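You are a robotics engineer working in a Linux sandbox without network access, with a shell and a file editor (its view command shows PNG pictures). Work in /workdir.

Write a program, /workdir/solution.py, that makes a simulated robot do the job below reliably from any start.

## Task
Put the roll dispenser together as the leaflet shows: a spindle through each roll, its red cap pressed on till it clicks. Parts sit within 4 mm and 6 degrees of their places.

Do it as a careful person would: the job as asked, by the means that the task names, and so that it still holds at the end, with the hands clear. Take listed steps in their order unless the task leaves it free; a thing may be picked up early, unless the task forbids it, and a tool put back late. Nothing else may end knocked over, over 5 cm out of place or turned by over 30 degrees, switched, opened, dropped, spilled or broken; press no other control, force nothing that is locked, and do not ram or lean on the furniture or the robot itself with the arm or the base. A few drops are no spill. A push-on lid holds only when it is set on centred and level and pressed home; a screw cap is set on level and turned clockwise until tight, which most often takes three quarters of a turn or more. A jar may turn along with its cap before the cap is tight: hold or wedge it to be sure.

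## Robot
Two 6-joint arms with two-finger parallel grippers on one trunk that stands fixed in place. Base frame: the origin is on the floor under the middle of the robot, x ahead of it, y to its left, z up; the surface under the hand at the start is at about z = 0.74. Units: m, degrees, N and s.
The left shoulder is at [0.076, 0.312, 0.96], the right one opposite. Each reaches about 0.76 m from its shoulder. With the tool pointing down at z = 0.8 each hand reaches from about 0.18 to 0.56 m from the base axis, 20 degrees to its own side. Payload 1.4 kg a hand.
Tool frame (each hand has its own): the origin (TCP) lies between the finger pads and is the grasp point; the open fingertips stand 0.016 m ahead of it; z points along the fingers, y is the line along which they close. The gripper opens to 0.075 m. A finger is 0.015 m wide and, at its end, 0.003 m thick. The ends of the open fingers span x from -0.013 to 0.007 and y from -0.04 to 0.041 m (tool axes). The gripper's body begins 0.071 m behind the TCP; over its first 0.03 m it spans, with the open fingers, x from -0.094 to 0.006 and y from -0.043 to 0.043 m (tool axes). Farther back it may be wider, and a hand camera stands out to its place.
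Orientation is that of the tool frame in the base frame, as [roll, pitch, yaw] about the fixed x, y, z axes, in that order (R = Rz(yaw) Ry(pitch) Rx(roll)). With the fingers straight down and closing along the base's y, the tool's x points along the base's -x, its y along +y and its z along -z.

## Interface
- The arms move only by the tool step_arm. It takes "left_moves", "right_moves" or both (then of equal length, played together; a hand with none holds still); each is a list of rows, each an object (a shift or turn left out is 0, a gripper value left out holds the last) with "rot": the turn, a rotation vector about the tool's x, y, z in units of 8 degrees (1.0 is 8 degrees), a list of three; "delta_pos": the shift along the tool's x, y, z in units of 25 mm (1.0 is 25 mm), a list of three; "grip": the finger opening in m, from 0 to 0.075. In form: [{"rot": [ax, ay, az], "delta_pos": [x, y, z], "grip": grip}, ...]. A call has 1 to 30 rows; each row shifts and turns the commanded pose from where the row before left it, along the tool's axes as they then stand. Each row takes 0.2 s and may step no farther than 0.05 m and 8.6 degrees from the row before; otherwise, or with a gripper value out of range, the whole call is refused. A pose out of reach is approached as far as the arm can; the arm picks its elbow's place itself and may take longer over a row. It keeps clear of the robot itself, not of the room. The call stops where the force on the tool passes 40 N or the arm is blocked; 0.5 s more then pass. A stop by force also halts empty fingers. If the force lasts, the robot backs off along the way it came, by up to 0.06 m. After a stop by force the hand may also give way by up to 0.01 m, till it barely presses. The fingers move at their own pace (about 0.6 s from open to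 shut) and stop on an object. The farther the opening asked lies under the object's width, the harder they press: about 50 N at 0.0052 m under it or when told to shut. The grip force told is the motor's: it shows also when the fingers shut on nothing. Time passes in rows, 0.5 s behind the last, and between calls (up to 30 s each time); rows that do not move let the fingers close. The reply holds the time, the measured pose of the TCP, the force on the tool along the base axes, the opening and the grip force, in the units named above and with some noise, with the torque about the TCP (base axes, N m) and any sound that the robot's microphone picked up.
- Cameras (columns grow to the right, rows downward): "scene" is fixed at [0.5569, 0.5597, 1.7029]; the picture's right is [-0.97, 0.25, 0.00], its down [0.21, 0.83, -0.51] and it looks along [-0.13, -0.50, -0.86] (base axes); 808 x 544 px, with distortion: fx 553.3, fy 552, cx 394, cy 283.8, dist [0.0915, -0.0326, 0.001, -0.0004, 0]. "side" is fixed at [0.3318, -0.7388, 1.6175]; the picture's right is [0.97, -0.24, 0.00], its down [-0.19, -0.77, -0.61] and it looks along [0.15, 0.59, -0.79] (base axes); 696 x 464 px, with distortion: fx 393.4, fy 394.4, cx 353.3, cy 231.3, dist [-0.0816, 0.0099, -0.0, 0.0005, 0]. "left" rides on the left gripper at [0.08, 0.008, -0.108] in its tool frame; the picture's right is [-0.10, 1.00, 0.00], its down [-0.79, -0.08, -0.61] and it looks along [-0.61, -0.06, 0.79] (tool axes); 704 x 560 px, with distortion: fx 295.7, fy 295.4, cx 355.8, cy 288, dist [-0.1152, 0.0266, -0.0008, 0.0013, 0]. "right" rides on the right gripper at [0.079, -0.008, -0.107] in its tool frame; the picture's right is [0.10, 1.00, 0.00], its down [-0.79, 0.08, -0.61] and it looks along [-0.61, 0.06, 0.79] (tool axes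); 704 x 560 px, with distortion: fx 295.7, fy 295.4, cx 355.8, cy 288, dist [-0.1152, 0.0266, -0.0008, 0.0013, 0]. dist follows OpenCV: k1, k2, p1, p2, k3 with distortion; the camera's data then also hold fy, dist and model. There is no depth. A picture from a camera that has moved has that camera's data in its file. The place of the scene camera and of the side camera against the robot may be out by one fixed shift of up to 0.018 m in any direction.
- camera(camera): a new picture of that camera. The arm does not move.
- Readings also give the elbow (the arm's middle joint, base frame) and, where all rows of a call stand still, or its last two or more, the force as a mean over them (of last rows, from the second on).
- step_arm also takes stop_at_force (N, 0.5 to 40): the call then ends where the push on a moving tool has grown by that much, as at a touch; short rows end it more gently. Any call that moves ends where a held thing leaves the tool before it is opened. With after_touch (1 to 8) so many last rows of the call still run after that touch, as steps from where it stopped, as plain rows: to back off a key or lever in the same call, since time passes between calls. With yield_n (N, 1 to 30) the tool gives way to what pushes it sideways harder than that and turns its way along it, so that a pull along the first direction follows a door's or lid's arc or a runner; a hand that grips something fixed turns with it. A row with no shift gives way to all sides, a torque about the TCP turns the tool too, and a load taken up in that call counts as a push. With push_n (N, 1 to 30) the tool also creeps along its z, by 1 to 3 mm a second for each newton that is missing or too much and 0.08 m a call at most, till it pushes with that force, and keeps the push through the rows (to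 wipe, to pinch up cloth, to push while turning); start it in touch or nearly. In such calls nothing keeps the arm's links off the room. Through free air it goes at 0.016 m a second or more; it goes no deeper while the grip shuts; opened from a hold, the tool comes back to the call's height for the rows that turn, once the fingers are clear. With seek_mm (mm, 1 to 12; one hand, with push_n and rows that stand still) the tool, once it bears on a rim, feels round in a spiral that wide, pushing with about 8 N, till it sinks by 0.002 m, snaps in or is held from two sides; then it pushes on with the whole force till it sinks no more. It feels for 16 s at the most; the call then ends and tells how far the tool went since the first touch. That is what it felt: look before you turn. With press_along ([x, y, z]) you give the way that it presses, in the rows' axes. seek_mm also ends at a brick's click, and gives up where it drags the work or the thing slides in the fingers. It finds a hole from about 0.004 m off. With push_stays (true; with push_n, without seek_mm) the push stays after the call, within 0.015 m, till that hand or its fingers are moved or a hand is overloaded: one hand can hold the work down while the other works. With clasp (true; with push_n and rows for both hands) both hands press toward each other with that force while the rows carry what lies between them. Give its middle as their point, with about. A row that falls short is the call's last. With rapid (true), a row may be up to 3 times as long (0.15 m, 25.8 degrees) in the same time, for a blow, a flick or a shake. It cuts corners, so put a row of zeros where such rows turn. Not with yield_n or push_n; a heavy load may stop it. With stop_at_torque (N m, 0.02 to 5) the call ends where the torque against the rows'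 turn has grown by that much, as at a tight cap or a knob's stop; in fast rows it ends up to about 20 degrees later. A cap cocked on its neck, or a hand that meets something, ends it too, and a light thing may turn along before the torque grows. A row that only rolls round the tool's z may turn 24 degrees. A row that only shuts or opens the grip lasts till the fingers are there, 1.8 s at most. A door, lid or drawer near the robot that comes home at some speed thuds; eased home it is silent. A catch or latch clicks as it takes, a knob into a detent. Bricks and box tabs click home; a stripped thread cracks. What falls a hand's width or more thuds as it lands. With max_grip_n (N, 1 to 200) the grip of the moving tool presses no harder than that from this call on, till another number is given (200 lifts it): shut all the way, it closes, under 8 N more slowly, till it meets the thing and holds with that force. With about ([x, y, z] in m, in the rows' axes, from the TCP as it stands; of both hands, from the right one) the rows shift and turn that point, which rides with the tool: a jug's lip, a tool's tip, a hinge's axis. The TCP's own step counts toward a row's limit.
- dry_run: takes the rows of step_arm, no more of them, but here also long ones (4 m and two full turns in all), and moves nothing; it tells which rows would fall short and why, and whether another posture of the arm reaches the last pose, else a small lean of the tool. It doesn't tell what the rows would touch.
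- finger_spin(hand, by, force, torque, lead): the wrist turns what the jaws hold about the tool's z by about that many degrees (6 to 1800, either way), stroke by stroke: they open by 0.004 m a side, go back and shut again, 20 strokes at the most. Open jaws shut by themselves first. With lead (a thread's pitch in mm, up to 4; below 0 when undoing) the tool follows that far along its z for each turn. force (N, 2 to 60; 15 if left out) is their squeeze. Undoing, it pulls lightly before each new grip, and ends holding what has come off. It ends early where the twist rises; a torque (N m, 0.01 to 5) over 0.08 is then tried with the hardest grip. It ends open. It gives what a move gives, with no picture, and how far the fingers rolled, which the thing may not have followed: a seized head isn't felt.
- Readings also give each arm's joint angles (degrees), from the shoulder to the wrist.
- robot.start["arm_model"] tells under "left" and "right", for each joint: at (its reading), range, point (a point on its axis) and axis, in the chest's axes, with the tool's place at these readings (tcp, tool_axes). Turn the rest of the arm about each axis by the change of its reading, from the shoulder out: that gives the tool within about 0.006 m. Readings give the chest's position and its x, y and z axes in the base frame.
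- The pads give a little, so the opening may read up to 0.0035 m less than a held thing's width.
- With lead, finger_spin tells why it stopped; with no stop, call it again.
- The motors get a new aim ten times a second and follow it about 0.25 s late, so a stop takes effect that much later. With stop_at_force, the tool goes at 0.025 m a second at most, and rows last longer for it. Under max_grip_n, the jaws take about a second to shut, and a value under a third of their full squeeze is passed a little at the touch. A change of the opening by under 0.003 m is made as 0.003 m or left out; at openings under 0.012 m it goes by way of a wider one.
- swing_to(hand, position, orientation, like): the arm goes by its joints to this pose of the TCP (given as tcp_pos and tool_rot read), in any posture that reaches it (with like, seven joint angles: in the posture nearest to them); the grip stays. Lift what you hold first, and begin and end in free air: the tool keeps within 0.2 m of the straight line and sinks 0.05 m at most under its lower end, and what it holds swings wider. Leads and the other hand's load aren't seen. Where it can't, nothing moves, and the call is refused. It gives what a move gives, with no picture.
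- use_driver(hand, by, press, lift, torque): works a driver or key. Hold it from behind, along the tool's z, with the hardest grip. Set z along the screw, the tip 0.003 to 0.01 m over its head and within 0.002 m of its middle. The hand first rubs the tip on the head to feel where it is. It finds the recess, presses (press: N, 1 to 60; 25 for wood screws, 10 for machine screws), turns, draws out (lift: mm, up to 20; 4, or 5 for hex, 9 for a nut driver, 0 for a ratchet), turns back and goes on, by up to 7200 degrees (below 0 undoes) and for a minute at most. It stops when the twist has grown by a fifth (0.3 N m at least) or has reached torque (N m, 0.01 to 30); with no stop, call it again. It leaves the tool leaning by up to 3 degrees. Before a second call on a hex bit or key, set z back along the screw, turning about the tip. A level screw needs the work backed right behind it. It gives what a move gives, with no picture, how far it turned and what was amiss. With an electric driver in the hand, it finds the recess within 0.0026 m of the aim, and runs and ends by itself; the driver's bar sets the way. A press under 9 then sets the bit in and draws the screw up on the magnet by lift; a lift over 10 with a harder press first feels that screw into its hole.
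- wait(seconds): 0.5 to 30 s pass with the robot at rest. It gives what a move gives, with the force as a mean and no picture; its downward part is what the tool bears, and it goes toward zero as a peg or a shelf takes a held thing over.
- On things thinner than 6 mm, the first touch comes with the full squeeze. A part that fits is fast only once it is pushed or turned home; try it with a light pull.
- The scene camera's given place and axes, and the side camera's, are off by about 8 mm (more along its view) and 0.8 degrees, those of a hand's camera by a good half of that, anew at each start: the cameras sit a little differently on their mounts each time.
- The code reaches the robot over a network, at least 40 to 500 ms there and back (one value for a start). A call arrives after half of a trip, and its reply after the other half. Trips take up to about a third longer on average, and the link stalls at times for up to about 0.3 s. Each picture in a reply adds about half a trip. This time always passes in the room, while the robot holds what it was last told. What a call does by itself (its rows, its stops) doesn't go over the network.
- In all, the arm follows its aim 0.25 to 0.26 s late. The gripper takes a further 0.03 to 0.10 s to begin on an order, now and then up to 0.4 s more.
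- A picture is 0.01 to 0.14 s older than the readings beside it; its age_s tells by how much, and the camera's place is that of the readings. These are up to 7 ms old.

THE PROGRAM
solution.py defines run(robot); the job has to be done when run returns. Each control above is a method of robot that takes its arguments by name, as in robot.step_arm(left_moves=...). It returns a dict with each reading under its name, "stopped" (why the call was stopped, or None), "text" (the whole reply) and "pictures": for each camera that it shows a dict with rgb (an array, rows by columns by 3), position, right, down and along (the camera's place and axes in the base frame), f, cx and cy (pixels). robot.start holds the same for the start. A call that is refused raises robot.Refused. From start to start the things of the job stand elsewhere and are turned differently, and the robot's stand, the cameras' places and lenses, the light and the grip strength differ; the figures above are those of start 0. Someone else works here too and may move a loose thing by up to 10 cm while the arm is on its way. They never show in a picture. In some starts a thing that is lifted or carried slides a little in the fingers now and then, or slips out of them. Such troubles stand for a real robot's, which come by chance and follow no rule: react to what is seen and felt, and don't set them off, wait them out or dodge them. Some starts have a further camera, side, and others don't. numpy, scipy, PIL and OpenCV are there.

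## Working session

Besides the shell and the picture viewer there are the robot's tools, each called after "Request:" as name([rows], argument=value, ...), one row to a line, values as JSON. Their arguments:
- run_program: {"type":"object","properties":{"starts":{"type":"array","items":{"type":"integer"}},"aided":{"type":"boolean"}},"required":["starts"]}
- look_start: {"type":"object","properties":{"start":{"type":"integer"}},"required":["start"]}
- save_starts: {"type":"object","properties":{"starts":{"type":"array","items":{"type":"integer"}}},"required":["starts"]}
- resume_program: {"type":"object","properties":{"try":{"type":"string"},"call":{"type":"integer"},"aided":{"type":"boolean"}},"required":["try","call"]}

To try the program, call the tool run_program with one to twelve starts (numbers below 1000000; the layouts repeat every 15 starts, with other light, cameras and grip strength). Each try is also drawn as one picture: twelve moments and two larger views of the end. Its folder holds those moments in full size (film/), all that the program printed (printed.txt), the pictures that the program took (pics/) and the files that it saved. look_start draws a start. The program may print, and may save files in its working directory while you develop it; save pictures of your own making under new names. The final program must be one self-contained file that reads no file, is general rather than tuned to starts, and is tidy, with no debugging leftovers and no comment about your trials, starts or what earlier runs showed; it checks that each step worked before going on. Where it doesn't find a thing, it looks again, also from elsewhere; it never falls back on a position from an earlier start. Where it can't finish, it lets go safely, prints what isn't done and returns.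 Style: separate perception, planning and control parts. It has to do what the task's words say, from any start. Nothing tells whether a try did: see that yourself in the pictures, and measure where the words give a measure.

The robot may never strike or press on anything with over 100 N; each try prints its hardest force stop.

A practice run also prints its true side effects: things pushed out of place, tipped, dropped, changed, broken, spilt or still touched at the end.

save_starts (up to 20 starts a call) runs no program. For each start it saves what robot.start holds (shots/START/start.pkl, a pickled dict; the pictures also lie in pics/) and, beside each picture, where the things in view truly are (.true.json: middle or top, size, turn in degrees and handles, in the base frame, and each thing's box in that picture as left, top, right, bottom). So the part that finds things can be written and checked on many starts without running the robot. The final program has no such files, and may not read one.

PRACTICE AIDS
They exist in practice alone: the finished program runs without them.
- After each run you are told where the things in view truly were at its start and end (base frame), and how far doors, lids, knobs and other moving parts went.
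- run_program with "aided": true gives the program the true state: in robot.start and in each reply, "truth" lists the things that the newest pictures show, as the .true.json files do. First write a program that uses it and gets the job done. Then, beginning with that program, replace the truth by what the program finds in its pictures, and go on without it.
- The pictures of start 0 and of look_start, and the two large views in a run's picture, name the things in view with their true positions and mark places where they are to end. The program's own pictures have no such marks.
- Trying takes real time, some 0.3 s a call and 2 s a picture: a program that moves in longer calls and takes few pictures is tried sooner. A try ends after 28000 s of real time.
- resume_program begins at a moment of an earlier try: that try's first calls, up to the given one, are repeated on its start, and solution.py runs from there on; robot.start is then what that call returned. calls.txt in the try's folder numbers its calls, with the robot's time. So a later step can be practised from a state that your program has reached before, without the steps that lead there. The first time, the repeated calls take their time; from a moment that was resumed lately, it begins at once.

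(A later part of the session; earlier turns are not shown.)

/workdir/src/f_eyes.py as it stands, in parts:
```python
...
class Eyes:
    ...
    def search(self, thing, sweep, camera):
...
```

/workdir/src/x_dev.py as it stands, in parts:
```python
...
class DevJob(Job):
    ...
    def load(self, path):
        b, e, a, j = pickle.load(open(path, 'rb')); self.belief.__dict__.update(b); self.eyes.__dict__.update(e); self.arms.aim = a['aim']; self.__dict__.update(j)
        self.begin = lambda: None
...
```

```bash
cd /workdir; ls runs | tail -8; grep -n "====" runs/024_start95*/trace.txt | tail -8; awk '/==== fit_cap/{c++} c==1' runs/024_start95*/trace.txt | cut -c1-210 | tail -100
```

```text
022_start80
023_start80
024_start90
024_start91
024_start92
024_start93
024_start94
024_start95
156:==== fit_spindle() after call 151 t308
192:==== adjust('white roll', 1) after call 186 t367
205:==== fit_spindle() after call 198 t386
242:==== fit_cap() after call 234 t447
344:==== fit_cap() after call 322 t577
409:==== fit_cap() after call 378 t668
447:==== fit_bar() after call 412 t723
491:==== inspect() after call 455 t795
236 LOOK left by confirm 2.3s frame:6,-2,2/0 white:6,-2,1/-1 brown:6,-2,1/-1 bar:4,-7,-1/0 s2:6,-2,1/179 s3:6,-1,1/179 c1:10,-1,0/-1 c2:10,-1,-1/-1 c3:8,0,-1/0
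  237 t457 close_in>descend>line L n3 at[445 164 783] F[-2  1  1] w43.7 lead[0 1 0 0 0 1] push0   
  238 t458 descend>settle>line L n1 at[447 163 781] F[-1  0  0] w43.7 lead[ 0  0  0 -1  0  1] push0   
  239 t459 close_in>descend>line L n3 at[454 144 758] F[0 0 1] w43.7 lead[0 0 0 0 0 0] push0   
  240 t460 take>close_in>grip L n1 at[454 144 758] F[-1  1  1] w26.9 lead[0 0 0 0 0 0] push0   
  241 t462 fetch>lift>line L n5 at[455 143 815] F[ 0  0 -1] w26.9 lead[0 0 0 1 0 0] push0   
  242 t464 approach>go>travel R n7 at[ 372 -346  841] F[-3  0  1] w44.9 lead[ 0  1 -1  0  0  0] push0   
243 LOOK right by confirm 2.0s frame:6,-2,2/-1 rest:4,-4,0/0 green:7,-2,1/-1 white:6,-1,1/-1 brown:6,-1,1/-1 s1:6,-2,2/0 s2:6,-2,1/179 s3:6,-2,1/179
  244 t468 close_in>descend>line R n3 at[ 369 -333  811] F[-1  0  2] w44.9 lead[ 0  1 -1  0  0  0] push0   
  245 t469 close_in>descend>line R n3 at[ 365 -321  782] F[-1  0  2] w44.9 lead[0 0 0 0 0 0] push0   
  246 t470 hold_knob>close_in>grip R n1 at[ 365 -322  781] F[-1  0  2] w26.7 lead[0 0 0 0 0 0] push0   
  247 t472 press_cap>go>travel L n7 at[265 -44 812] F[ 2 -2 -2] w26.9 lead[0 0 0 0 0 0] push0 on frame [-154.5  -45.7   65.5] [57.3 -0.5 -0.5]  
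  248 t474 fit_cap>press_cap>line L n3 at[266 -47 784] F[0 0 1] w26.7 lead[ 0  0  0 -1  0  0] push0 on frame [-151.7  -45.5   37.2] [57.3 -0.5 -0.3]  
249 LOOK left by press_cap 2.2s frame:6,-2,2/-1 green:8,-2,0/-1 s2:6,-1,1/179 c2:8,-3,-1/4
  250 t477 fit_cap>press_cap>line L n1 at[269 -50 782] F[0 1 2] w26.7 lead[0 0 0 0 0 0] push0 on frame [-147.6  -44.3   35.5] [57.3  0.3  0.3]  
  251 t478 settle_load>settle>line L n1 at[270 -52 783] F[-1  1  2] w26.7 lead[0 0 0 0 0 0] push0 on frame [-145.2  -43.8   36.2] [57.3  0.3  0.4]  
  252 t479 settle_load>settle>line L n1 at[271 -52 782] F[-2  2  1] w26.7 lead[0 0 0 0 0 0] push0 on frame [-145.2  -42.9   35.5] [57.3  0.1  0.1]  
  253 t480 settle_load>settle>line L n1 at[269 -50 781] F[0 0 0] w26.7 lead[0 0 0 0 0 0] push0 on frame [-147.2  -44.5   34.1] [57.3 -0.1 -0.5]  
  254 t481 press_cap>push_on>line L n5 at[273 -63 781] F[-2  2  0] w26.7 lead[ 0  0  0 -1  0  0] push0 on frame [-134.   -45.    34.4] [57.3 -0.5 -0.9]  
  255 t483 push_on>feel_for>line L n4 at[275 -64 781] F[0 0 0] w26.7 lead[ 0  0  0 -1  0  0] push0 on frame [-132.   -43.7   34.1] [57.3 -0.2 -0.6]  
  256 t484 press_cap>push_on>exert L n2 at[276 -71 785] F[-2  3 -1] w26.7 lead[0 0 0 1 0 0] push4 on frame [-124.8  -45.1   38.6] [57.3 -0.4  1.3]  
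  256 t484 press_cap>push_on>exert R n2 at[ 365 -320  781] F[ 1 -3  0] w26.7 lead[0 0 0 0 0 0] push4   
  257 t485 press_cap>push_on>exert L n2 at[276 -73 786] F[-4  8 -2] w26.7 lead[0 0 1 1 1 0] push8 on frame [-123.4  -45.8   39.8] [57.3 -0.6  1.3]  
  257 t485 press_cap>push_on>exert R n2 at[ 364 -319  781] F[ 4 -9  2] w26.7 lead[0 0 0 0 0 0] push8   
  258 t486 press_cap>push_on>exert L n2 at[276 -74 788] F[-4 11 -4] w26.7 lead[0 0 1 1 1 0] push12 on frame [-122.   -45.7   41.3] [57.3 -0.6  1.7]  
  258 t486 press_cap>push_on>exert R n2 at[ 363 -318  782] F[  4 -15   0] w26.7 lead[0 0 0 0 0 0] push12   
  260 t489 press_cap>push_on>exert L n2 at[274 -73 793] F[-2  2  1] w26.9 lead[0 0 0 0 0 0] push0 on frame [-124.3  -47.5   46.8] [57.3 -0.5  1.2]  
  260 t489 press_cap>push_on>exert R n2 at[ 362 -315  780] F[ 0 -2  0] w26.9 lead[0 0 0 0 0 0] push0   
  261 t490 press_cap>push_on>exert L n1 at[274 -73 793] F[-1  3  1] w26.9 lead[0 0 0 0 0 0] push0 on frame [-124.2  -47.5   46.8] [57.3 -0.5  1.2]  
  261 t490 press_cap>push_on>exert R n1 at[ 362 -315  780] F[ 2 -2  1] w26.9 lead[0 0 0 0 0 0] push0   
  262 t492 fit_cap>press_cap>line L n4 at[272 -58 788] F[ 2 -2 -2] w26.9 lead[ 0  0  0  3  0 -1] push0 on frame [-138.1  -44.5   41.7] [57.2 -0.1  3.2]  
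263 LOOK left by press_cap 2.1s frame:7,-1,2/-1 green:7,-1,0/0 s2:6,-1,0/179 c2:9,-1,-1/25
  264 t496 fit_cap>press_cap>line L n5 at[270 -50 781] F[ 0 -1  0] w26.9 lead[ 0 -1  1  3  0 -1] push0 on frame [-147.6  -43.7   35.4] [57.3  0.2 -0.3]  
  265 t497 settle_load>settle>line L n1 at[269 -51 781] F[-2  0  0] w26.9 lead[ 0 -1  0  3  0 -1] push0 on frame [-147.1  -44.2   35.1] [57.3 -0.1  0. ]  
  266 t498 settle_load>settle>line L n1 at[271 -52 782] F[-1  1  0] w26.9 lead[ 0 -1  0  3  1 -1] push0 on frame [-145.5  -43.5   36.5] [57.3 -0.   0.2]  
  267 t498 settle_load>settle>line L n1 at[270 -52 781] F[0 0 2] w26.9 lead[ 0 -1  1  3  1 -1] push0 on frame [-145.8  -44.    35. ] [57.3 -0.1  0.1]  
  268 t500 press_cap>push_on>line L n5 at[271 -59 776] F[-2  6  2] w26.9 lead[ 0 -1  0  2  1  0] push0 on frame [-138.5  -45.2   29.7] [57.3 -0.1 -2. ]  
  269 t502 push_on>feel_for>line L n4 at[271 -59 775] F[-2  5  2] w26.9 lead[ 0 -1  0  1  1  0] push0 on frame [-138.5  -45.3   29.2] [57.2  0.  -2.3]  
  270 t504 push_on>feel_for>line L n8 at[271 -59 774] F[ 1  2 -1] w26.9 lead[ 0 -1  0  1  1  0] push0 on frame [-138.7  -44.9   27.7] [57.2  0.1 -2.5]  
  271 t505 fit_cap>press_cap>line L n3 at[272 -58 784] F[ 1 -2 -2] w26.9 lead[ 0 -1  1  4  0 -1] push0 on frame [-139.3  -44.2   38.7] [57.2  0.   2.8]  
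272 LOOK left by press_cap 1.8s frame:7,-1,2/-1 s2:6,-1,0/179 c2:8,-2,-1/0
  273 t509 fit_cap>press_cap>line L n3 at[268 -52 786] F[-1  0 -2] w26.9 lead[ 0 -1  0  4  1 -1] push0 on frame [-146.3  -45.5   40.2] [57.3 -0.1  0.6]  
  274 t510 settle_load>settle>line L n1 at[270 -52 786] F[-1  2  1] w26.9 lead[ 0 -1  0  5  1 -1] push0 on frame [-146.2  -44.    39.9] [57.3 -0.   0.5]  
  275 t510 settle_load>settle>line L n1 at[270 -52 786] F[0 2 0] w26.9 lead[ 0 -1  0  5  1 -1] push0 on frame [-146.   -43.7   39.7] [57.3  0.   0.1]  
  276 t511 settle_load>settle>line L n1 at[270 -52 785] F[-1  2  1] w26.9 lead[ 0 -1  0  4  1 -1] push0 on frame [-146.1  -43.4   38.7] [57.3  0.1 -0.2]  
  277 t513 press_cap>push_on>line L n5 at[273 -62 781] F[-3  3  2] w26.9 lead[ 0 -1  0  2  1  0] push0 on frame [-135.5  -44.8   34.8] [57.3 -0.1 -1.7]  
  278 t515 push_on>feel_for>line L n4 at[273 -63 781] F[ 1 -1 -2] w26.9 lead[ 0 -1  0  3  1  0] push0 on frame [-134.6  -44.6   35.5] [57.3 -0.2 -1.2]  
  279 t517 push_on>feel_for>line L n8 at[273 -66 782] F[ 2 -1 -3] w26.9 lead[ 0 -1  0  4  1 -1] push0 on frame [-131.7  -45.6   36.3] [57.3 -0.5 -0.6]  
  280 t518 press_cap>push_on>exert L n2 at[276 -72 789] F[ 0  0 -2] w26.9 lead[ 0 -1  0  5  1 -1] push4 on frame [-125.   -45.1   43. ] [57.3 -0.5  1.2]  
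  280 t518 press_cap>push_on>exert R n2 at[ 360 -313  781] F[ 3 -9  2] w26.9 lead[0 0 0 0 0 0] push4   
  281 t519 press_cap>push_on>exert L n2 at[275 -74 789] F[-5  9 -2] w26.9 lead[ 0 -1  1  5  1 -1] push8 on frame [-123.4  -46.3   43.7] [57.3 -0.6  1.2]  
  281 t519 press_cap>push_on>exert R n2 at[ 358 -311  781] F[  6 -14   3] w26.9 lead[ 0  0 -1  0 -1  0] push8   
  282 t520 press_cap>push_on>exert L n2 at[276 -75 791] F[-6 12 -2] w26.9 lead[ 0  0  1  5  1 -1] push12 on frame [-122.1  -46.5   45.2] [57.3 -0.7  1.7]  
  282 t520 press_cap>push_on>exert R n2 at[ 358 -311  781] F[  5 -15  -1] w26.9 lead[ 0  0  0  0 -1  0] push12   
  283 t521 press_cap>push_on>exert L n2 at[276 -76 793] F[-6 16 -2] w26.9 lead[ 0  0  1  5  1 -1] push16 on frame [-121.1  -46.6   47.4] [57.3 -0.8  2. ]  
  283 t521 press_cap>push_on>exert R n2 at[ 357 -310  781] F[  9 -22  -1] w26.9 lead[ 0  0 -1  0 -1  0] push16   
  285 t524 press_cap>push_on>exert L n2 at[274 -70 790] F[-2  4  2] w26.9 lead[0 0 0 0 0 0] push0 on frame [-127.6  -46.6   44.6] [57.3 -0.3 -0.2]  
  285 t524 press_cap>push_on>exert R n2 at[ 361 -313  779] F[ 2 -5  5] w26.9 lead[0 0 0 0 0 0] push0   
  286 t525 press_cap>push_on>exert L n1 at[274 -70 790] F[-1  4  2] w26.9 lead[0 0 0 0 0 0] push0 on frame [-127.6  -46.6   44.6] [57.3 -0.3 -0.2]  
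  286 t525 press_cap>push_on>exert R n1 at[ 361 -313  779] F[ 1 -6  5] w26.9 lead[0 0 0 0 0 0] push0   
  287 t526 fit_cap>press_cap>line L n3 at[273 -57 787] F[ 2 -1 -2] w26.9 lead[ 0 -1  0  4  0 -1] push0 on frame [-140.5  -42.9   42. ] [57.2  0.1  3.4]  
288 LOOK left by press_cap 2.2s frame:7,-2,2/-1 s2:6,-2,0/179 c2:8,-2,0/17
  289 t530 fit_cap>press_cap>line L n2 at[269 -54 782] F[-1  2  2] w26.9 lead[ 0  0  0  4  1 -1] push0 on frame [-144.3  -45.1   36. ] [57.3 -0.3  0.6]  
  290 t531 settle_load>settle>line L n1 at[268 -51 777] F[-1  2  2] w26.9 lead[ 0  0  0  4  1 -1] push0 on frame [-147.2  -45.2   31.4] [57.3 -0.3 -0.1]  
  291 t532 settle_load>settle>line L n1 at[270 -51 777] F[0 1 1] w26.9 lead[ 0 -1  0  4  1 -1] push0 on frame [-146.7  -43.7   31.8] [57.3 -0.1  0. ]  
  292 t533 settle_load>settle>line L n1 at[270 -52 778] F[0 0 0] w26.9 lead[ 0 -1  0  5  1 -1] push0 on frame [-146.   -43.8   31.9] [57.3  0.1 -0.1]  
  293 t535 press_cap>push_on>line L n5 at[272 -57 773] F[-3  7  2] w26.9 lead[0 0 0 1 0 0] push0 on frame [-140.5  -43.7   27.4] [57.2  0.2 -2.9]  
  294 t536 push_on>feel_for>line L n4 at[273 -57 772] F[-2  5  1] w26.9 lead[0 0 0 1 0 0] push0 on frame [-140.7  -42.8   26.2] [57.2  0.5 -3.1]  
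  295 t538 push_on>feel_for>line L n8 at[272 -57 771] F[ 2  1 -2] w26.9 lead[ 0 -1  0  2  0  0] push0 on frame [-140.8  -44.1   24.8] [57.2  0.3 -3.1]  
  296 t540 fit_cap>press_cap>line L n3 at[273 -57 786] F[ 1 -1 -2] w26.9 lead[ 0 -1  0  4  0 -1] push0 on frame [-140.5  -43.    40.3] [57.2  0.1  3.2]  
297 LOOK left by press_cap 1.8s frame:7,-2,2/-1 s2:6,-2,0/179 c2:8,-2,0/15
  298 t543 fit_cap>press_cap>line L n3 at[272 -51 783] F[ 0  0 -1] w26.9 lead[ 0 -1  0  5  1 -1] push0 on frame [-146.4  -41.8   37.6] [57.3 -0.2  0.5]  
  299 t544 settle_load>settle>line L n1 at[272 -52 783] F[-1  1  0] w26.9 lead[ 0 -1  0  4  1 -1] push0 on frame [-145.5  -41.8   37.4] [57.3 -0.2  0. ]  
  300 t545 settle_load>settle>line L n1 at[273 -50 781] F[-1  1  1] w26.9 lead[ 0 -1  0  4  1 -1] push0 on frame [-146.6  -40.8   35. ] [57.3 -0.  -0.3]  
  301 t547 press_cap>push_on>line L n5 at[274 -57 776] F[-3  9  4] w26.9 lead[0 0 0 2 1 0] push0 on frame [-140.1  -41.8   30.2] [57.3 -0.1 -2.3]  
  302 t548 push_on>feel_for>line L n4 at[274 -57 775] F[-1  4  1] w26.9 lead[0 0 0 1 1 0] push0 on frame [-140.3  -41.9   28.8] [57.2  0.  -2.6]  
  303 t550 push_on>feel_for>line L n8 at[274 -57 773] F[ 1  1 -2] w26.9 lead[ 0 -1  0  1  1  0] push0 on frame [-140.4  -42.3   27. ] [57.2  0.1 -2.8]  
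  304 t552 fit_cap>press_cap>line L n3 at[273 -57 787] F[ 1 -2 -1] w26.9 lead[ 0 -1  0  4  0  0] push0 on frame [-139.6  -43.    41.4] [57.2 -0.3  3.2]  
305 LOOK left by press_cap 2.0s frame:7,-2,2/-1 s2:7,-2,0/179 c2:8,-2,0/12
  306 t556 fit_cap>press_cap>line L n3 at[266 -53 783] F[ 0  1 -1] w26.9 lead[ 0 -1  0  5  1  0] push0 on frame [-146.3  -48.8   37.4] [57.3 -0.2  0.7]  
  307 t556 settle_load>settle>line L n1 at[267 -53 783] F[-1  2  0] w26.9 lead[ 0 -1  0  5  1 -1] push0 on frame [-145.7  -47.4   37.1] [57.3  0.1  0.3]  
  308 t557 settle_load>settle>line L n1 at[267 -53 782] F[0 0 1] w26.9 lead[ 0  0  0  5  1 -1] push0 on frame [-146.1  -47.5   35.9] [57.3  0.1 -0.2]  
  309 t559 press_cap>push_on>line L n5 at[273 -67 781] F[0 3 1] w26.9 lead[0 0 0 4 1 0] push0 on frame [-131.1  -46.6   35.4] [57.3 -0.2 -0.6]  
  310 t560 press_cap>push_on>exert L n2 at[275 -71 785] F[-4  6  2] w26.9 lead[ 0  0  0  5  1 -1] push4 on frame [-126.   -46.3   39.2] [57.3 -0.2  0.7]  
  310 t560 press_cap>push_on>exert R n2 at[ 361 -312  780] F[ 1 -8  5] w26.9 lead[0 0 0 0 0 0] push4   
  311 t561 press_cap>push_on>exert L n2 at[275 -73 786] F[-5 10 -1] w26.9 lead[ 0  0  0  5  1 -1] push8 on frame [-124.3  -46.4   41.1] [57.3 -0.4  1.1]  
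  311 t561 press_cap>push_on>exert R n2 at[ 359 -310  780] F[  6 -19   4] w26.9 lead[ 0  0  0  0 -1  0] push8   
  312 t562 press_cap>push_on>exert L n2 at[275 -74 788] F[-6 12 -3] w26.9 lead[ 0  0  0  5  1 -1] push12 on frame [-122.7  -46.8   43. ] [57.3 -0.5  1.5]  
  312 t562 press_cap>push_on>exert R n2 at[ 358 -309  780] F[  5 -19   4] w26.9 lead[ 0  0  0  0 -1  0] push12   
  313 t563 press_cap>push_on>exert L n2 at[276 -76 790] F[-7 17 -4] w26.9 lead[ 0  0  1  5  1 -1] push16 on frame [-120.7  -46.9   44.8] [57.3 -0.5  1.9]  snap
  313 t563 press_cap>push_on>exert R n2 at[ 357 -308  780] F[  6 -25   7] w26.9 lead[ 0  0  0  0 -1  0] push16   snap
  314 t566 press_cap>push_on>exert L n7 at[275 -72 786] F[-1  2  3] w26.9 lead[0 0 0 5 1 0] push0 on frame [-125.7  -46.3   40.1] [57.3 -0.4  0.8]  
  314 t566 press_cap>push_on>exert R n7 at[ 361 -313  779] F[ 0 -5  5] w26.9 lead[0 0 0 0 0 0] push0   
  315 t567 press_cap>let_go>grip L n1 at[275 -71 785] F[0 0 0] w41.8 lead[0 0 0 4 1 0] push0   
  316 t568 let_go>back_off>line L n4 at[264 -37 835] F[ 1 -2 -1] w41.8 lead[ 0 -1 -1  5  0 -1] push0   
  317 t570 fit_cap>let_go>grip R n1 at[ 360 -314  779] F[ 1 -1  0] w41.8 lead[0 0 0 0 0 0] push0   
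  318 t571 let_go>back_off>line R n5 at[ 368 -335  837] F[ 0 -1 -1] w41.8 lead[ 0 -1  0 -1 -1  0] push0   
319 RETAKE left 2.3s
321 LOOK left by confirm 5.4s frame:9,-4,2/-1 rest:4,-4,0/0 green:9,-4,0/-1 brown:7,-1,1/-1 bar:4,-7,-1/0 s2:8,-4,0/179 ['MISSED', 'cap 2']
322 LOOK scene by <genexpr> 2.2s frame:8,-4,2/-1 green:8,-4,0/-1 white:7,-2,0/-1 brown:6,-2,1/-1 c2:8,-1,0/-1
```

```bash
cd /workdir; cat > pr.py <<'EOF'
import glob,re,sys
for d in sorted(glob.glob('runs/0[12]*')):
    try: L=open(d+'/trace.txt').read().split('\n')
    except: continue
    out=[];cur=None
    for l in L:
        if 'push_on>exert L' in l:
            m=re.match(r'\s*(\d+) .*F\[(.*?)\].*push(\d+)(.*)',l); p=int(m.group(3)); rest=m.group(4)
            if cur is None: cur=[]
            cur.append((int(m.group(1)),p,'snap' in rest or 'click' in rest, 'stopped' in rest))
        elif cur is not None and 'exert R' not in l:
            s=''
            pos=[c for c in cur if c[1]>0]
            gap=any(b[0]-a[0]>1 for a,b in zip(cur,cur[1:]))
            ok='let_go' in l
            s='%s%s%s'%('/'.join(str(c[1]) for c in pos[-2:]),'+STOP' if gap else '','' if ok else ' FAIL')
            out.append(s);cur=None
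    if out: print(d[5:],' | '.join(out))
EOF
python3 pr.py
```

```text
010_start13 12/16 | 16/21 |  FAIL |  FAIL |  FAIL |  FAIL |  FAIL |  FAIL | 12/16
010_start7 21/26 | 4/8 | 16/21
011_start16 12/16+STOP FAIL | 12/16+STOP FAIL | 12/16+STOP | 8/12 | 12/16
011_start19 16/21 | 16/21 | 12/16
011_start20 16/21 | 16/21 |  FAIL |  FAIL |  FAIL |  FAIL |  FAIL |  FAIL |  FAIL |  FAIL |  FAIL | 8/12
011_start23 21/26 | 12/16 | 8/12
012_start30 21/26 | 21/26 | 16/21
012_start32 16/21 | 12/16 | 21/26
012_start33 8/12 | 21/26 | 21/26
012_start35 16/21 | 8/12 | 8/12
012_start36 21/26 | 12/16 | 12/16
015_start38 8/12 | 16/19+STOP
015_start41 12/16 | 19/22 | 16/19
015_start42 12/16 | 22/25 | 12/16
015_start44 12/16 | 12/16 | 19/22
015_start55 12/16 | 16/19+STOP | 8/12
018_start61 12/16 | 12/16+STOP | 12/16+STOP
018_start64 16/19 | 19/22 | 12/16
018_start67 19/22 | 8/12 | 12/16
018_start68 12/16 | 16/19+STOP | 8/12
018_start69 12/16 | 16/19 | 12/16+STOP
018_start73 12/16 | 12/16 | 16/19
019_start75 12/16 | 19/22 | 12/16
019_start86 8/12 | 16/19+STOP | 16/19
020_start77 19/22 | 16/19 | 25/28
020_start80 12/16 | 16/19 | 19/22+STOP FAIL | 22/25+STOP FAIL | 25/28+STOP FAIL | 25/28+STOP FAIL | 25/28+STOP FAIL | 25/28+STOP FAIL | 22/25+STOP FAIL | 28/40 FAIL | 4+STOP FAIL | 22/25+STOP FAIL | 22/25+STOP FAIL | 22/25+STOP FAIL | 25/28+STOP FAIL | 25/28+STOP FAIL | 22/25+STOP FAIL | 22/25+STOP FAIL | 22/25+STOP FAIL | 22/25+STOP FAIL
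020_start81 8/12 | 16/19 | 19/22+STOP
020_start85 16/19 | 12/16+STOP | 8/12
020_start87 16/19 | 12/16 | 8/12
020_start89 12/16+STOP | 8/12+STOP FAIL | 4/8 | 8/12+STOP FAIL | 12/16
021_start80 16/19
024_start90 22/25 | 16/19 | 16/19
024_start91 12/16+STOP | 12/16 | 8/12
024_start92 12/16 | 12/16 | 12/16
024_start93 16/19 | 12/16 | 19/22+STOP
024_start94 22/25 | 19/22 | 12/16
024_start95 8/12+STOP FAIL | 12/16+STOP FAIL | 12/16 | 8/12+STOP FAIL | 12/16 | 8/12+STOP
```

```bash
cd /workdir; cat > t74.py <<'EOF'
import pickle,sys,numpy as np,cv2
np.set_printoptions(precision=1,suppress=True,linewidth=200)
f=open(sys.argv[1]+'/log.pkl','rb');L=[]
while True:
    try:L.append(pickle.load(f))
    except EOFError:break
ims=[]
for c in map(int,sys.argv[2:]):
    n,kw,r=L[c]
    if n=='camera':
        im=r['pictures'][kw['camera']]['rgb'];ims.append(cv2.resize(im[180:420,230:480],None,fx=2,fy=2,interpolation=cv2.INTER_CUBIC))
        for t in r['truth']:
            if t['name']=='end cap':print(c,{k:v for k,v in t.items() if k!='box'})
    else: print(c,n,{k:v for k,v in kw.items() if 'moves' not in k},r['stopped'],r['text'][:700].replace('\n',' | '))
if ims:cv2.imwrite('v/a.png',np.hstack(ims)[:,:,::-1])
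EOF
python3 t74.py runs/024_start95 249 259 263 288; grep -n "cap" src/c_shape.py src/g_plan.py src/h_work.py | head -50
```

```text
249 {'name': 'end cap', 'centre': [0.345, 0.057, 0.754], 'size': [0.028, 0.028, 0.024], 'yaw': -23.0, 'tilt': 90, 'foot_top_z': [0.738, 0.77]}
249 {'name': 'end cap', 'centre': [0.261, -0.053, 0.78], 'size': [0.028, 0.028, 0.024], 'yaw': 15.0, 'tilt': 89, 'foot_top_z': [0.763, 0.797]}
249 {'name': 'end cap', 'centre': [0.571, 0.088, 0.754], 'size': [0.028, 0.028, 0.024], 'yaw': -6.0, 'tilt': 90, 'foot_top_z': [0.738, 0.77]}
259 step_arm {'rapid': True} stopped in row 2 (left hand): the force on the tool passed its limit at 44 N (the readings are from after the stop); the commanded pose is now the measured one time: 487.5 | left_tcp_pos: [0.2771, -0.061, 0.7873] | left_tool_rot: [177.2, 35.8, 104.6] | left_wrist_force: [-1.2, 1.7, -0.5] | left_ft_torque: [-0.05, -0.08, -0.01] | left_width: 0.0269 | left_finger_force: 56.1 | left_joint angles: [57.5, 28.3, 0.0, 122.4, -5.9, 82.4, -14.6] | left_elbow: [0.138, 0.1779, 1.1921] | right_tcp_pos: [0.3552, -0.3153, 0.778] | right_tool_rot: [-179.7, -26.2, 110.6] | right_wrist_force: [2.1, -2.4, 1.5] | right_ft_torque: [-0.31, -0.1, 0.0] | right_width: 0.0273 | right_finger_force: 55.8 | right_joint angles: [-19.7, 42.6, 0.0, 105.4, 49.9, 70.5, 46.5] | right_elbow: [0.2469, -0.367, 1.1539] | left joints allow a turn about the tool's z of: [100.0, -60.0] | right joints allow a turn about the 
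263 {'name': 'end cap', 'centre': [0.345, 0.057, 0.754], 'size': [0.028, 0.028, 0.024], 'yaw': -23.0, 'tilt': 90, 'foot_top_z': [0.738, 0.77]}
263 {'name': 'end cap', 'centre': [0.266, -0.064, 0.783], 'size': [0.028, 0.028, 0.024], 'yaw': -6.0, 'tilt': 84, 'foot_top_z': [0.765, 0.801]}
263 {'name': 'end cap', 'centre': [0.571, 0.088, 0.754], 'size': [0.028, 0.028, 0.024], 'yaw': -6.0, 'tilt': 90, 'foot_top_z': [0.738, 0.77]}
288 {'name': 'end cap', 'centre': [0.345, 0.057, 0.754], 'size': [0.028, 0.028, 0.024], 'yaw': -23.0, 'tilt': 90, 'foot_top_z': [0.738, 0.77]}
288 {'name': 'end cap', 'centre': [0.268, -0.062, 0.784], 'size': [0.028, 0.028, 0.024], 'yaw': 3.0, 'tilt': 86, 'foot_top_z': [0.766, 0.801]}
288 {'name': 'end cap', 'centre': [0.571, 0.088, 0.754], 'size': [0.028, 0.028, 0.024], 'yaw': -6.0, 'tilt': 90, 'foot_top_z': [0.738, 0.77]}
src/c_shape.py:212:def cap_shape():
src/h_work.py:15:    """Grasps of a knob or cap in which the fingers point toward the frame but stay off its wall."""
src/h_work.py:94:def cap_station(belief, name, cradle):
src/h_work.py:120:# along all of their lane, and where the caps are pressed on.
src/h_work.py:169:    """Whether a thing lies where the spindles or the caps come in."""
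src/h_work.py:325:    """Free spots at which a cap or the bar is set down on an edge, from which it falls onto its proper side."""
```

View /workdir/v/a.png

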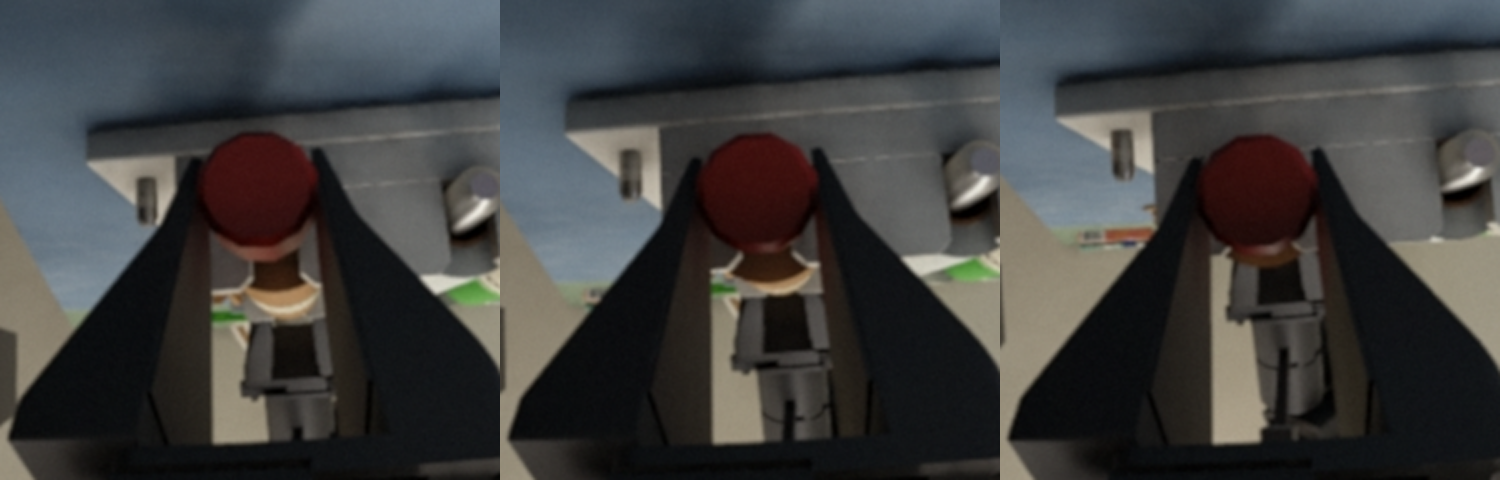

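```bash
cd /workdir; cat > t75.py <<'EOF'
import pickle,sys,numpy as np
np.set_printoptions(precision=1,suppress=True,linewidth=200)
f=open(sys.argv[1]+'/log.pkl','rb');L=[]
while True:
    try:
        e=pickle.load(f); e[2].pop('pictures',None); L.append(e)
    except EOFError:break
for c in range(int(sys.argv[2]),int(sys.argv[3])+1):
    n,kw,r=L[c]
    if n=='camera':continue
    print(c,n,'t%.1f'%r['time'],*[(h[0],np.array(r[h+'_tcp_pos'])*1000,np.delete(r[h+'_joint angles'],2),np.array(r[h+'_wrist_force'])) for h in('left','right')].__repr__().replace('array','').split(),(r['stopped'] or '')[:110],r.get('heard') or '')
EOF
python3 t75.py runs/024_start95 255 262; python3 t75.py runs/024_start95 282 287;python3 t75.py runs/024_start95 311 316; grep -n "JOINT_STIFFNESS" src/*.py | head -3
```

```text
255 step_arm t482.9 [('l', ([280.9, -59. , 776.2]), ([ 56.7, 30.2, 122.9, -8.4, 81.8, -15.1]), ([ 0.1, 0.5, -0.2])), ('r', ([ 357.6, -320.7, 779.5]), ([-20.5, 42. , 105.5, 49.4, 70.9, 46.8]), ([-0.9, -0.5, 3. ]))]  
256 step_arm t484.0 [('l', ([282.1, -66.3, 780.1]), ([ 56.9, 30.1, 122.9, -10.2, 81.5, -14.7]), ([-1.7, 2.6, -1.1])), ('r', ([ 357.5, -319.4, 779.7]), ([-20.4, 42.2, 105.3, 49.7, 70.7, 46.8]), ([ 0.9, -2.8, 0.2]))]  
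257 step_arm t485.1 [('l', ([282. , -67.9, 781.3]), ([ 57.1, 30.1, 122.5, -9.7, 81.5, -14.7]), ([-4.3, 8.5, -2.4])), ('r', ([ 357. , -318.5, 779.6]), ([-20.3, 42.2, 105.4, 49.7, 70.6, 46.8]), ([ 3.5, -9.4, 2.4]))]  
258 step_arm t486.2 [('l', ([282.6, -69.2, 782.7]), ([ 57.1, 30. , 122.5, -10.1, 81.3, -14.7]), ([-4.4, 11.1, -3.6])), ('r', ([ 356.1, -317.4, 780. ]), ([-20.2, 42.2, 105.5, 49.8, 70.5, 46.8]), ([ 4.3, -14.9, 0.5]))]  
259 step_arm t487.5 [('l', ([277.1, -61. , 787.3]), ([ 57.5, 28.3, 122.4, -5.9, 82.4, -14.6]), ([-1.2, 1.7, -0.5])), ('r', ([ 355.2, -315.3, 778. ]), ([-19.7, 42.6, 105.4, 49.9, 70.5, 46.5]), ([ 2.1, -2.4, 1.5]))] stopped in row 2 (left hand): the force on the tool passed its limit at 44 N (the readings are from after the  
260 wait t489.2 [('l', ([280.2, -67.5, 788.3]), ([ 57.4, 28.7, 122.6, -8.4, 81.9, -14.5]), ([-1.6, 2.4, 1.2])), ('r', ([ 354.4, -314.6, 778.3]), ([-19.8, 42.6, 105.6, 49.9, 70.3, 46.6]), ([ 0.5, -2.3, -0.3]))]  
261 step_arm t490.1 [('l', ([280.2, -67.6, 788.3]), ([ 57.4, 28.7, 122.6, -8.4, 81.9, -14.5]), ([-1.2, 3.3, 1.1])), ('r', ([ 354.4, -314.6, 778.2]), ([-19.8, 42.6, 105.6, 49.9, 70.3, 46.6]), ([ 1.5, -2.4, 1.2]))]  
262 step_arm t491.6 [('l', ([278. , -53.6, 782.4]), ([ 56.3, 27.5, 128.3, -14.8, 81.1, -14.7]), ([ 1.6, -2.4, -2.1])), ('r', ([ 353.9, -313.7, 778.5]), ([-19.8, 42.6, 105.6, 50.1, 70.2, 46.8]), ([-0.6, -1.3, 1.1]))]  
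282 step_arm t520.3 [('l', ([282.4, -71. , 785.2]), ([ 56.7, 29. , 128.6, -21.3, 80.1, -14.1]), ([-5.6, 12. , -2. ])), ('r', ([ 351.3, -310.2, 779.2]), ([-19.6, 42.7, 106. , 50.4, 69.6, 46.8]), ([ 5.1, -15. , -0.6]))]  
283 step_arm t521.4 [('l', ([282.7, -72. , 787.3]), ([ 56.7, 28.7, 128.5, -21.4, 80.2, -14. ]), ([-5.5, 16.4, -2.5])), ('r', ([ 350.2, -309. , 779.3]), ([-19.5, 42.5, 106.3, 50.3, 69.5, 46.9]), ([ 8.9, -21.6, -0.9]))]  
284 step_arm t522.6 [('l', ([280. , -65.2, 785.3]), ([ 56.6, 28.2, 128. , -18. , 80.5, -13.8]), ([-0.8, 1.8, -0.2])), ('r', ([ 354. , -312.6, 777.6]), ([-19.5, 42.6, 105.8, 49.7, 70.4, 47. ]), ([ 2.1, -4.3, 4.2]))] stopped in row 2 (right hand): the force on the tool passed its limit at 51 N (the readings are from after the 
285 wait t524.3 [('l', ([280.3, -65.7, 785.1]), ([ 56.6, 28.3, 128.2, -18.5, 80.5, -13.8]), ([-1.6, 3.7, 1.8])), ('r', ([ 354.1, -312.4, 777.6]), ([-19.4, 42.6, 105.8, 49.7, 70.3, 47.1]), ([ 1.9, -5.2, 4.6]))]  
286 step_arm t525.2 [('l', ([280.3, -65.7, 785.1]), ([ 56.6, 28.3, 128.2, -18.5, 80.5, -13.8]), ([-0.9, 4.5, 2.1])), ('r', ([ 354.1, -312.4, 777.6]), ([-19.4, 42.6, 105.8, 49.7, 70.3, 47.1]), ([ 1.1, -6. , 4.9]))]  
287 step_arm t526.5 [('l', ([279.3, -52.6, 781.3]), ([ 55.4, 27.5, 134.7, -27.8, 79.6, -14. ]), ([ 1.7, -0.9, -1.6])), ('r', ([ 354.1, -312.3, 777.7]), ([-19.5, 42.6, 105.8, 49.7, 70.3, 47.2]), ([ 1.5, -5.7, 6.6]))]  
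311 step_arm t561.2 [('l', ([282.2, -68.7, 781. ]), ([ 56.6, 29.5, 129.7, -23.5, 80.3, -13.8]), ([-4.7, 10.4, -0.7])), ('r', ([ 351.6, -309.2, 777.9]), ([-19.3, 42.8, 106.1, 50.1, 69.7, 47.2]), ([ 6. , -19.4, 4.4]))]  
312 step_arm t562.3 [('l', ([282.4, -70.3, 782.8]), ([ 56.6, 29.3, 129.6, -23.6, 80.3, -13.7]), ([-6.2, 12.4, -3.2])), ('r', ([ 350.9, -308.2, 777.9]), ([-19.3, 42.9, 106. , 50.3, 69.6, 47.1]), ([ 4.9, -19.3, 4.2]))]  
313 step_arm t563.4 [('l', ([283. , -72.3, 784.5]), ([ 56.7, 29.3, 129.6, -24.1, 80.2, -13.5]), ([-6.6, 17. , -4. ])), ('r', ([ 350.2, -307.3, 777.9]), ([-19.1, 42.9, 106.1, 50.3, 69.6, 47.2]), ([ 5.9, -25.4, 7.4]))]  snap
314 step_arm t565.5 [('l', ([281.7, -67.3, 780.2]), ([ 56.7, 29.4, 129.8, -23.4, 80.8, -14.2]), ([-0.6, 2. , 3.2])), ('r', ([ 353.9, -312.1, 777.5]), ([-19.5, 42.8, 105.6, 49.9, 70.1, 47.1]), ([ 0.2, -4.9, 5.3]))]  
315 step_arm t566.6 [('l', ([281.5, -66.5, 779.2]), ([ 56.7, 29.5, 129.7, -23. , 80.8, -13.9]), ([-0.2, 0.5, -0.1])), ('r', ([ 353.9, -312.1, 777.6]), ([-19.5, 42.8, 105.6, 50. , 70.1, 47.1]), ([ 0.3, -5.8, 5. ]))]  
316 step_arm t568.1 [('l', ([270.9, -32.1, 827.7]), ([ 54.4, 14.3, 140.2, -22.1, 78.7, -14.7]), ([ 1.2, -2.3, -1.3])), ('r', ([ 353.9, -312.1, 777.6]), ([-19.5, 42.8, 105.6, 50. , 70.1, 47.1]), ([ 0.5, -6.1, 6.3]))]  
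src/b_kin.py:13:JOINT_STIFFNESS = np.array([200.0, 200.0, 200.0, 11.0, 11.0, 11.0])
src/i_arms.py:20:    return np.cross(axes, apply(T, push.point) - points) @ push.force / JOINT_STIFFNESS
```

```bash
cd /workdir; cat > pr2.py <<'EOF'
import glob,re,sys,numpy as np
for d in sorted(glob.glob('runs/0[12]*')):
    if d<'runs/015':continue
    try: L=open(d+'/trace.txt').read().split('\n')
    except: continue
    out=[];cur=None;z0=None;prev=None
    for i,l in enumerate(L):
        if 'push_on>exert L' in l:
            m=re.match(r'\s*(\d+) .*F\[(.*?)\].*push(\d+) on frame \[(.*?)\]',l)
            if not m: continue
            p=int(m.group(3));F=np.array(m.group(2).split(),float);P=np.array(m.group(4).split(),float)
            if p==4:
                z0=float(re.search(r'on frame \[(.*?)\]',L[i-1]).group(1).split()[2]) if 'on frame' in L[i-1] else np.nan
            if p==12:
                R=np.array(re.search(r'F\[(.*?)\]',L[i+1]).group(1).split(),float)
                out.append('L%2.0f,%2.0f R%2.0f,%2.0f up%2.0f'%(np.hypot(*F[:2]),F[2],np.hypot(*R[:2]),R[2],P[2]-z0))
    if out: print(d[5:],int(d.split('start')[1])%15,' | '.join(out[:4]))
EOF
python3 pr2.py; sed -n 1,40p src/h_work.py; sed -n 90,104p src/h_work.py
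```

```text
015_start38 8 L12, 0 R12, 0 up 1 | L14,-1 R12, 0 up 0
015_start41 11 L10, 0 R12, 0 up 5 | L13,-1 R17, 2 up 4 | L13,-1 R13, 1 up 3
015_start42 12 L13, 0 R14, 1 up 1 | L14, 0 R14, 0 up 0 | L12,-1 R15, 2 up 2
015_start44 14 L13,-1 R13, 4 up 4 | L10, 0 R14, 0 up 6 | L14,-1 R16, 4 up 4
015_start55 10 L15, 0 R18, 0 up-1 | L10,-1 R12, 0 up 2 | L12, 0 R 9,-1 up 0
018_start61 1 L13, 0 R11, 0 up 1 | L15,-1 R21, 1 up 1 | L14, 0 R17,-1 up-0
018_start64 4 L14,-1 R15, 0 up 5 | L12,-1 R16, 3 up 4 | L14, 0 R16, 3 up 3
018_start67 7 L13,-1 R16, 5 up 4 | L 9,-1 R16, 2 up 3 | L13,-2 R14, 0 up 5
018_start68 8 L 8, 0 R18,-2 up 3 | L10, 1 R13, 1 up 0 | L12, 0 R16, 0 up 2
018_start69 9 L13, 0 R14,-2 up 2 | L17, 1 R16, 0 up 1 | L10,-1 R16,-2 up 2
018_start73 13 L11, 0 R13,-1 up 3 | L13, 2 R13, 1 up 4 | L13,-1 R15, 2 up 3
019_start75 0 L12,-1 R13,-1 up 2 | L10,-3 R11, 0 up 3 | L13, 0 R13,-1 up 2
019_start86 11 L10,-1 R14, 0 up 4 | L12,-2 R17, 0 up 5 | L15,-2 R17, 0 up 3
020_start77 2 L10,-1 R12,-1 up 2 | L13,-1 R13, 0 up 3 | L13,-1 R16, 2 up 3
020_start80 5 L13, 0 R15, 6 up 2 | L15, 0 R16, 3 up 2 | L17, 1 R17, 4 up 2 | L12,-2 R12,-1 up 5
020_start81 6 L13,-2 R17, 3 up 2 | L14, 0 R16, 1 up 1 | L14, 0 R15, 1 up 1
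020_start85 10 L14, 0 R10, 5 up 1 | L14, 0 R14, 3 up 0 | L13,-1 R11, 2 up 1
020_start87 12 L12,-1 R14, 0 up 5 | L11, 2 R13,-1 up 5 | L12,-2 R13, 0 up 4
020_start89 14 L15,-1 R17, 2 up 6 | L10,-4 R15, 4 up 9 | L12,-2 R15, 0 up 5 | L12,-3 R20, 1 up 7
021_start80 5 L12,-1 R17, 1 up 4
024_start90 0 L14,-1 R16, 1 up 3 | L12, 0 R13, 0 up 1 | L15, 1 R16, 3 up 1
024_start91 1 L15, 0 R 8,-1 up 0 | L14, 0 R18,-1 up-0 | L15, 0 R17,-1 up-1
024_start92 2 L13,-2 R15, 4 up 2 | L10,-2 R15, 0 up 4 | L12,-2 R12,-2 up 1
024_start93 3 L13,-2 R15, 0 up 3 | L13, 0 R13, 0 up 2 | L10,-3 R15,-1 up 4
024_start94 4 L13, 1 R13, 1 up 2 | L11, 0 R13,-1 up 5 | L15,-1 R16, 0 up 5
024_start95 5 L12,-4 R16, 0 up 7 | L13,-2 R16,-1 up 9 | L13,-3 R20, 4 up 8 | L14, 0 R14, 3 up 6
# ======================================================================================
# Planning: how each part is held, and where it goes
# ======================================================================================
SPINDLE_STOP, SPINDLE_HOME, SPINDLE_START, CAP_HOME, CAP_START = 0.002, 0.004, 0.258, -0.127, -0.152
BAR_SEAT = pose((0, PEG_ROW, PLATE_TOP + 0.011))
ABOVE = 0.05
# How far the fingers open where a part sits among the others on the frame.
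ROLL_RELEASE, END_RELEASE, BAR_RELEASE = 0.053, 0.042, 0.026
Hold = namedtuple('Hold', 'width opening force')
HOLDS = {'frame': Hold(0.008, 0.03, 200), 'bar': Hold(0.02, 0.036, 200),
         **dict.fromkeys(ROLLS, Hold(0.044, 0.058, 20)), **dict.fromkeys(SPINDLES + CAPS, Hold(0.027, 0.044, 200))}


def end_grasps(side, table):
    """Grasps of a knob or cap in which the fingers point toward the frame but stay off its wall."""
    poses = [grasp_pose(side * along * MM, side * pitch * DEG, flip, 0.006) for along, pitch, flip, _ in table]
    return Grasps(np.array(poses), np.array(table)[:, 3])


def wall_grasps():
    """The frame is drawn by the tooth of a wall that is nearest to its middle."""
    grasps = grasps_of([0], range(-30, 31, 10), 0.0)
    teeth = [pose((side * 0.109, -0.008, 0.04), turn(EZ * np.pi / 2)) for side in (1, -1)]
    return Grasps(np.vstack([tooth @ grasps.poses for tooth in teeth]), np.tile(grasps.costs, 2))


KNOB_GRASPS = end_grasps(1, [(125.5, 25, 0, 0), (130, 33, 1, 0.3), (124.5, 16, 0, 0.2), (128, 40, 1, 0.6),
                             (124, 6, 0, 0.5), (124.5, -5, 0, 0.9), (126.5, 33, 0, 1)])
CAP_GRASPS = end_grasps(-1, [(2, 33, 1, 0), (6, 33, 0, 0.3), (1.5, 22, 1, 0.3), (4, 40, 0, 0.6),
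                             (1.5, 10, 1, 0.7), (1.5, -2, 1, 1.2), (2.5, 42, 1, 1.3)])
# The hands and grasps that fit a part, and the wider choice of grasps that serves to shift it.
FITTING = {'frame': (HANDS, wall_grasps()), 'bar': (HANDS, grasps_of((-25, 0, 25), range(-27, 28, 9), 0.012)),
           **dict.fromkeys(ROLLS, (HANDS, grasps_of(range(-30, 31, 15), range(-36, 37, 9), 0.008))),
           **dict.fromkeys(SPINDLES, (['right'], KNOB_GRASPS)), **dict.fromkeys(CAPS, (['left'], CAP_GRASPS))}
SHIFTING = {'bar': grasps_of(range(-80, 81, 20), range(-45, 46, 9), 0.009, 40),
            **dict.fromkeys(ROLLS, grasps_of(range(-80, 81, 20), range(-45, 46, 9), 0.008)),
            **dict.fromkeys(SPINDLES, grasps_of([123], range(-36, 37, 9), 0.006, 200)),
            **dict.fromkeys(CAPS, grasps_of([0], range(-45, 46, 9), 0.006))}
TIPPING = grasps_of([0], (-60, -55, -50, 50, 55, 60), 0.006)

        costs.append(0.3 * rise + narrowness(space.gaps(row, thing_skin(belief.shapes[name])).min()))
    return round_station(rows, costs, END_RELEASE, (name,), 30)


def cap_station(belief, name, cradle):
    stops = (CAP_HOME, 0), (CAP_START, 0), (CAP_START, 0.03)
    places = [belief.pose('frame') @ on_axis(cradle, x, up) for x, up in stops]
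    return round_station([places], [0], END_RELEASE, (name, belief.seated(SPINDLES, cradle)), 30)


def plan_hook(belief, name):
    """A hand, and the two poses between which its shut fingers draw a thing nearer."""
    T, (half, radius, _) = levelled(belief.pose(name)), belief.shapes[name].high / MM
    if T[:2, 1] @ (T[:2, 3] - shoulder('left' if T[1, 3] > 0 else 'right')[:2]) < 0:
        T = T @ HALF_TURN
```

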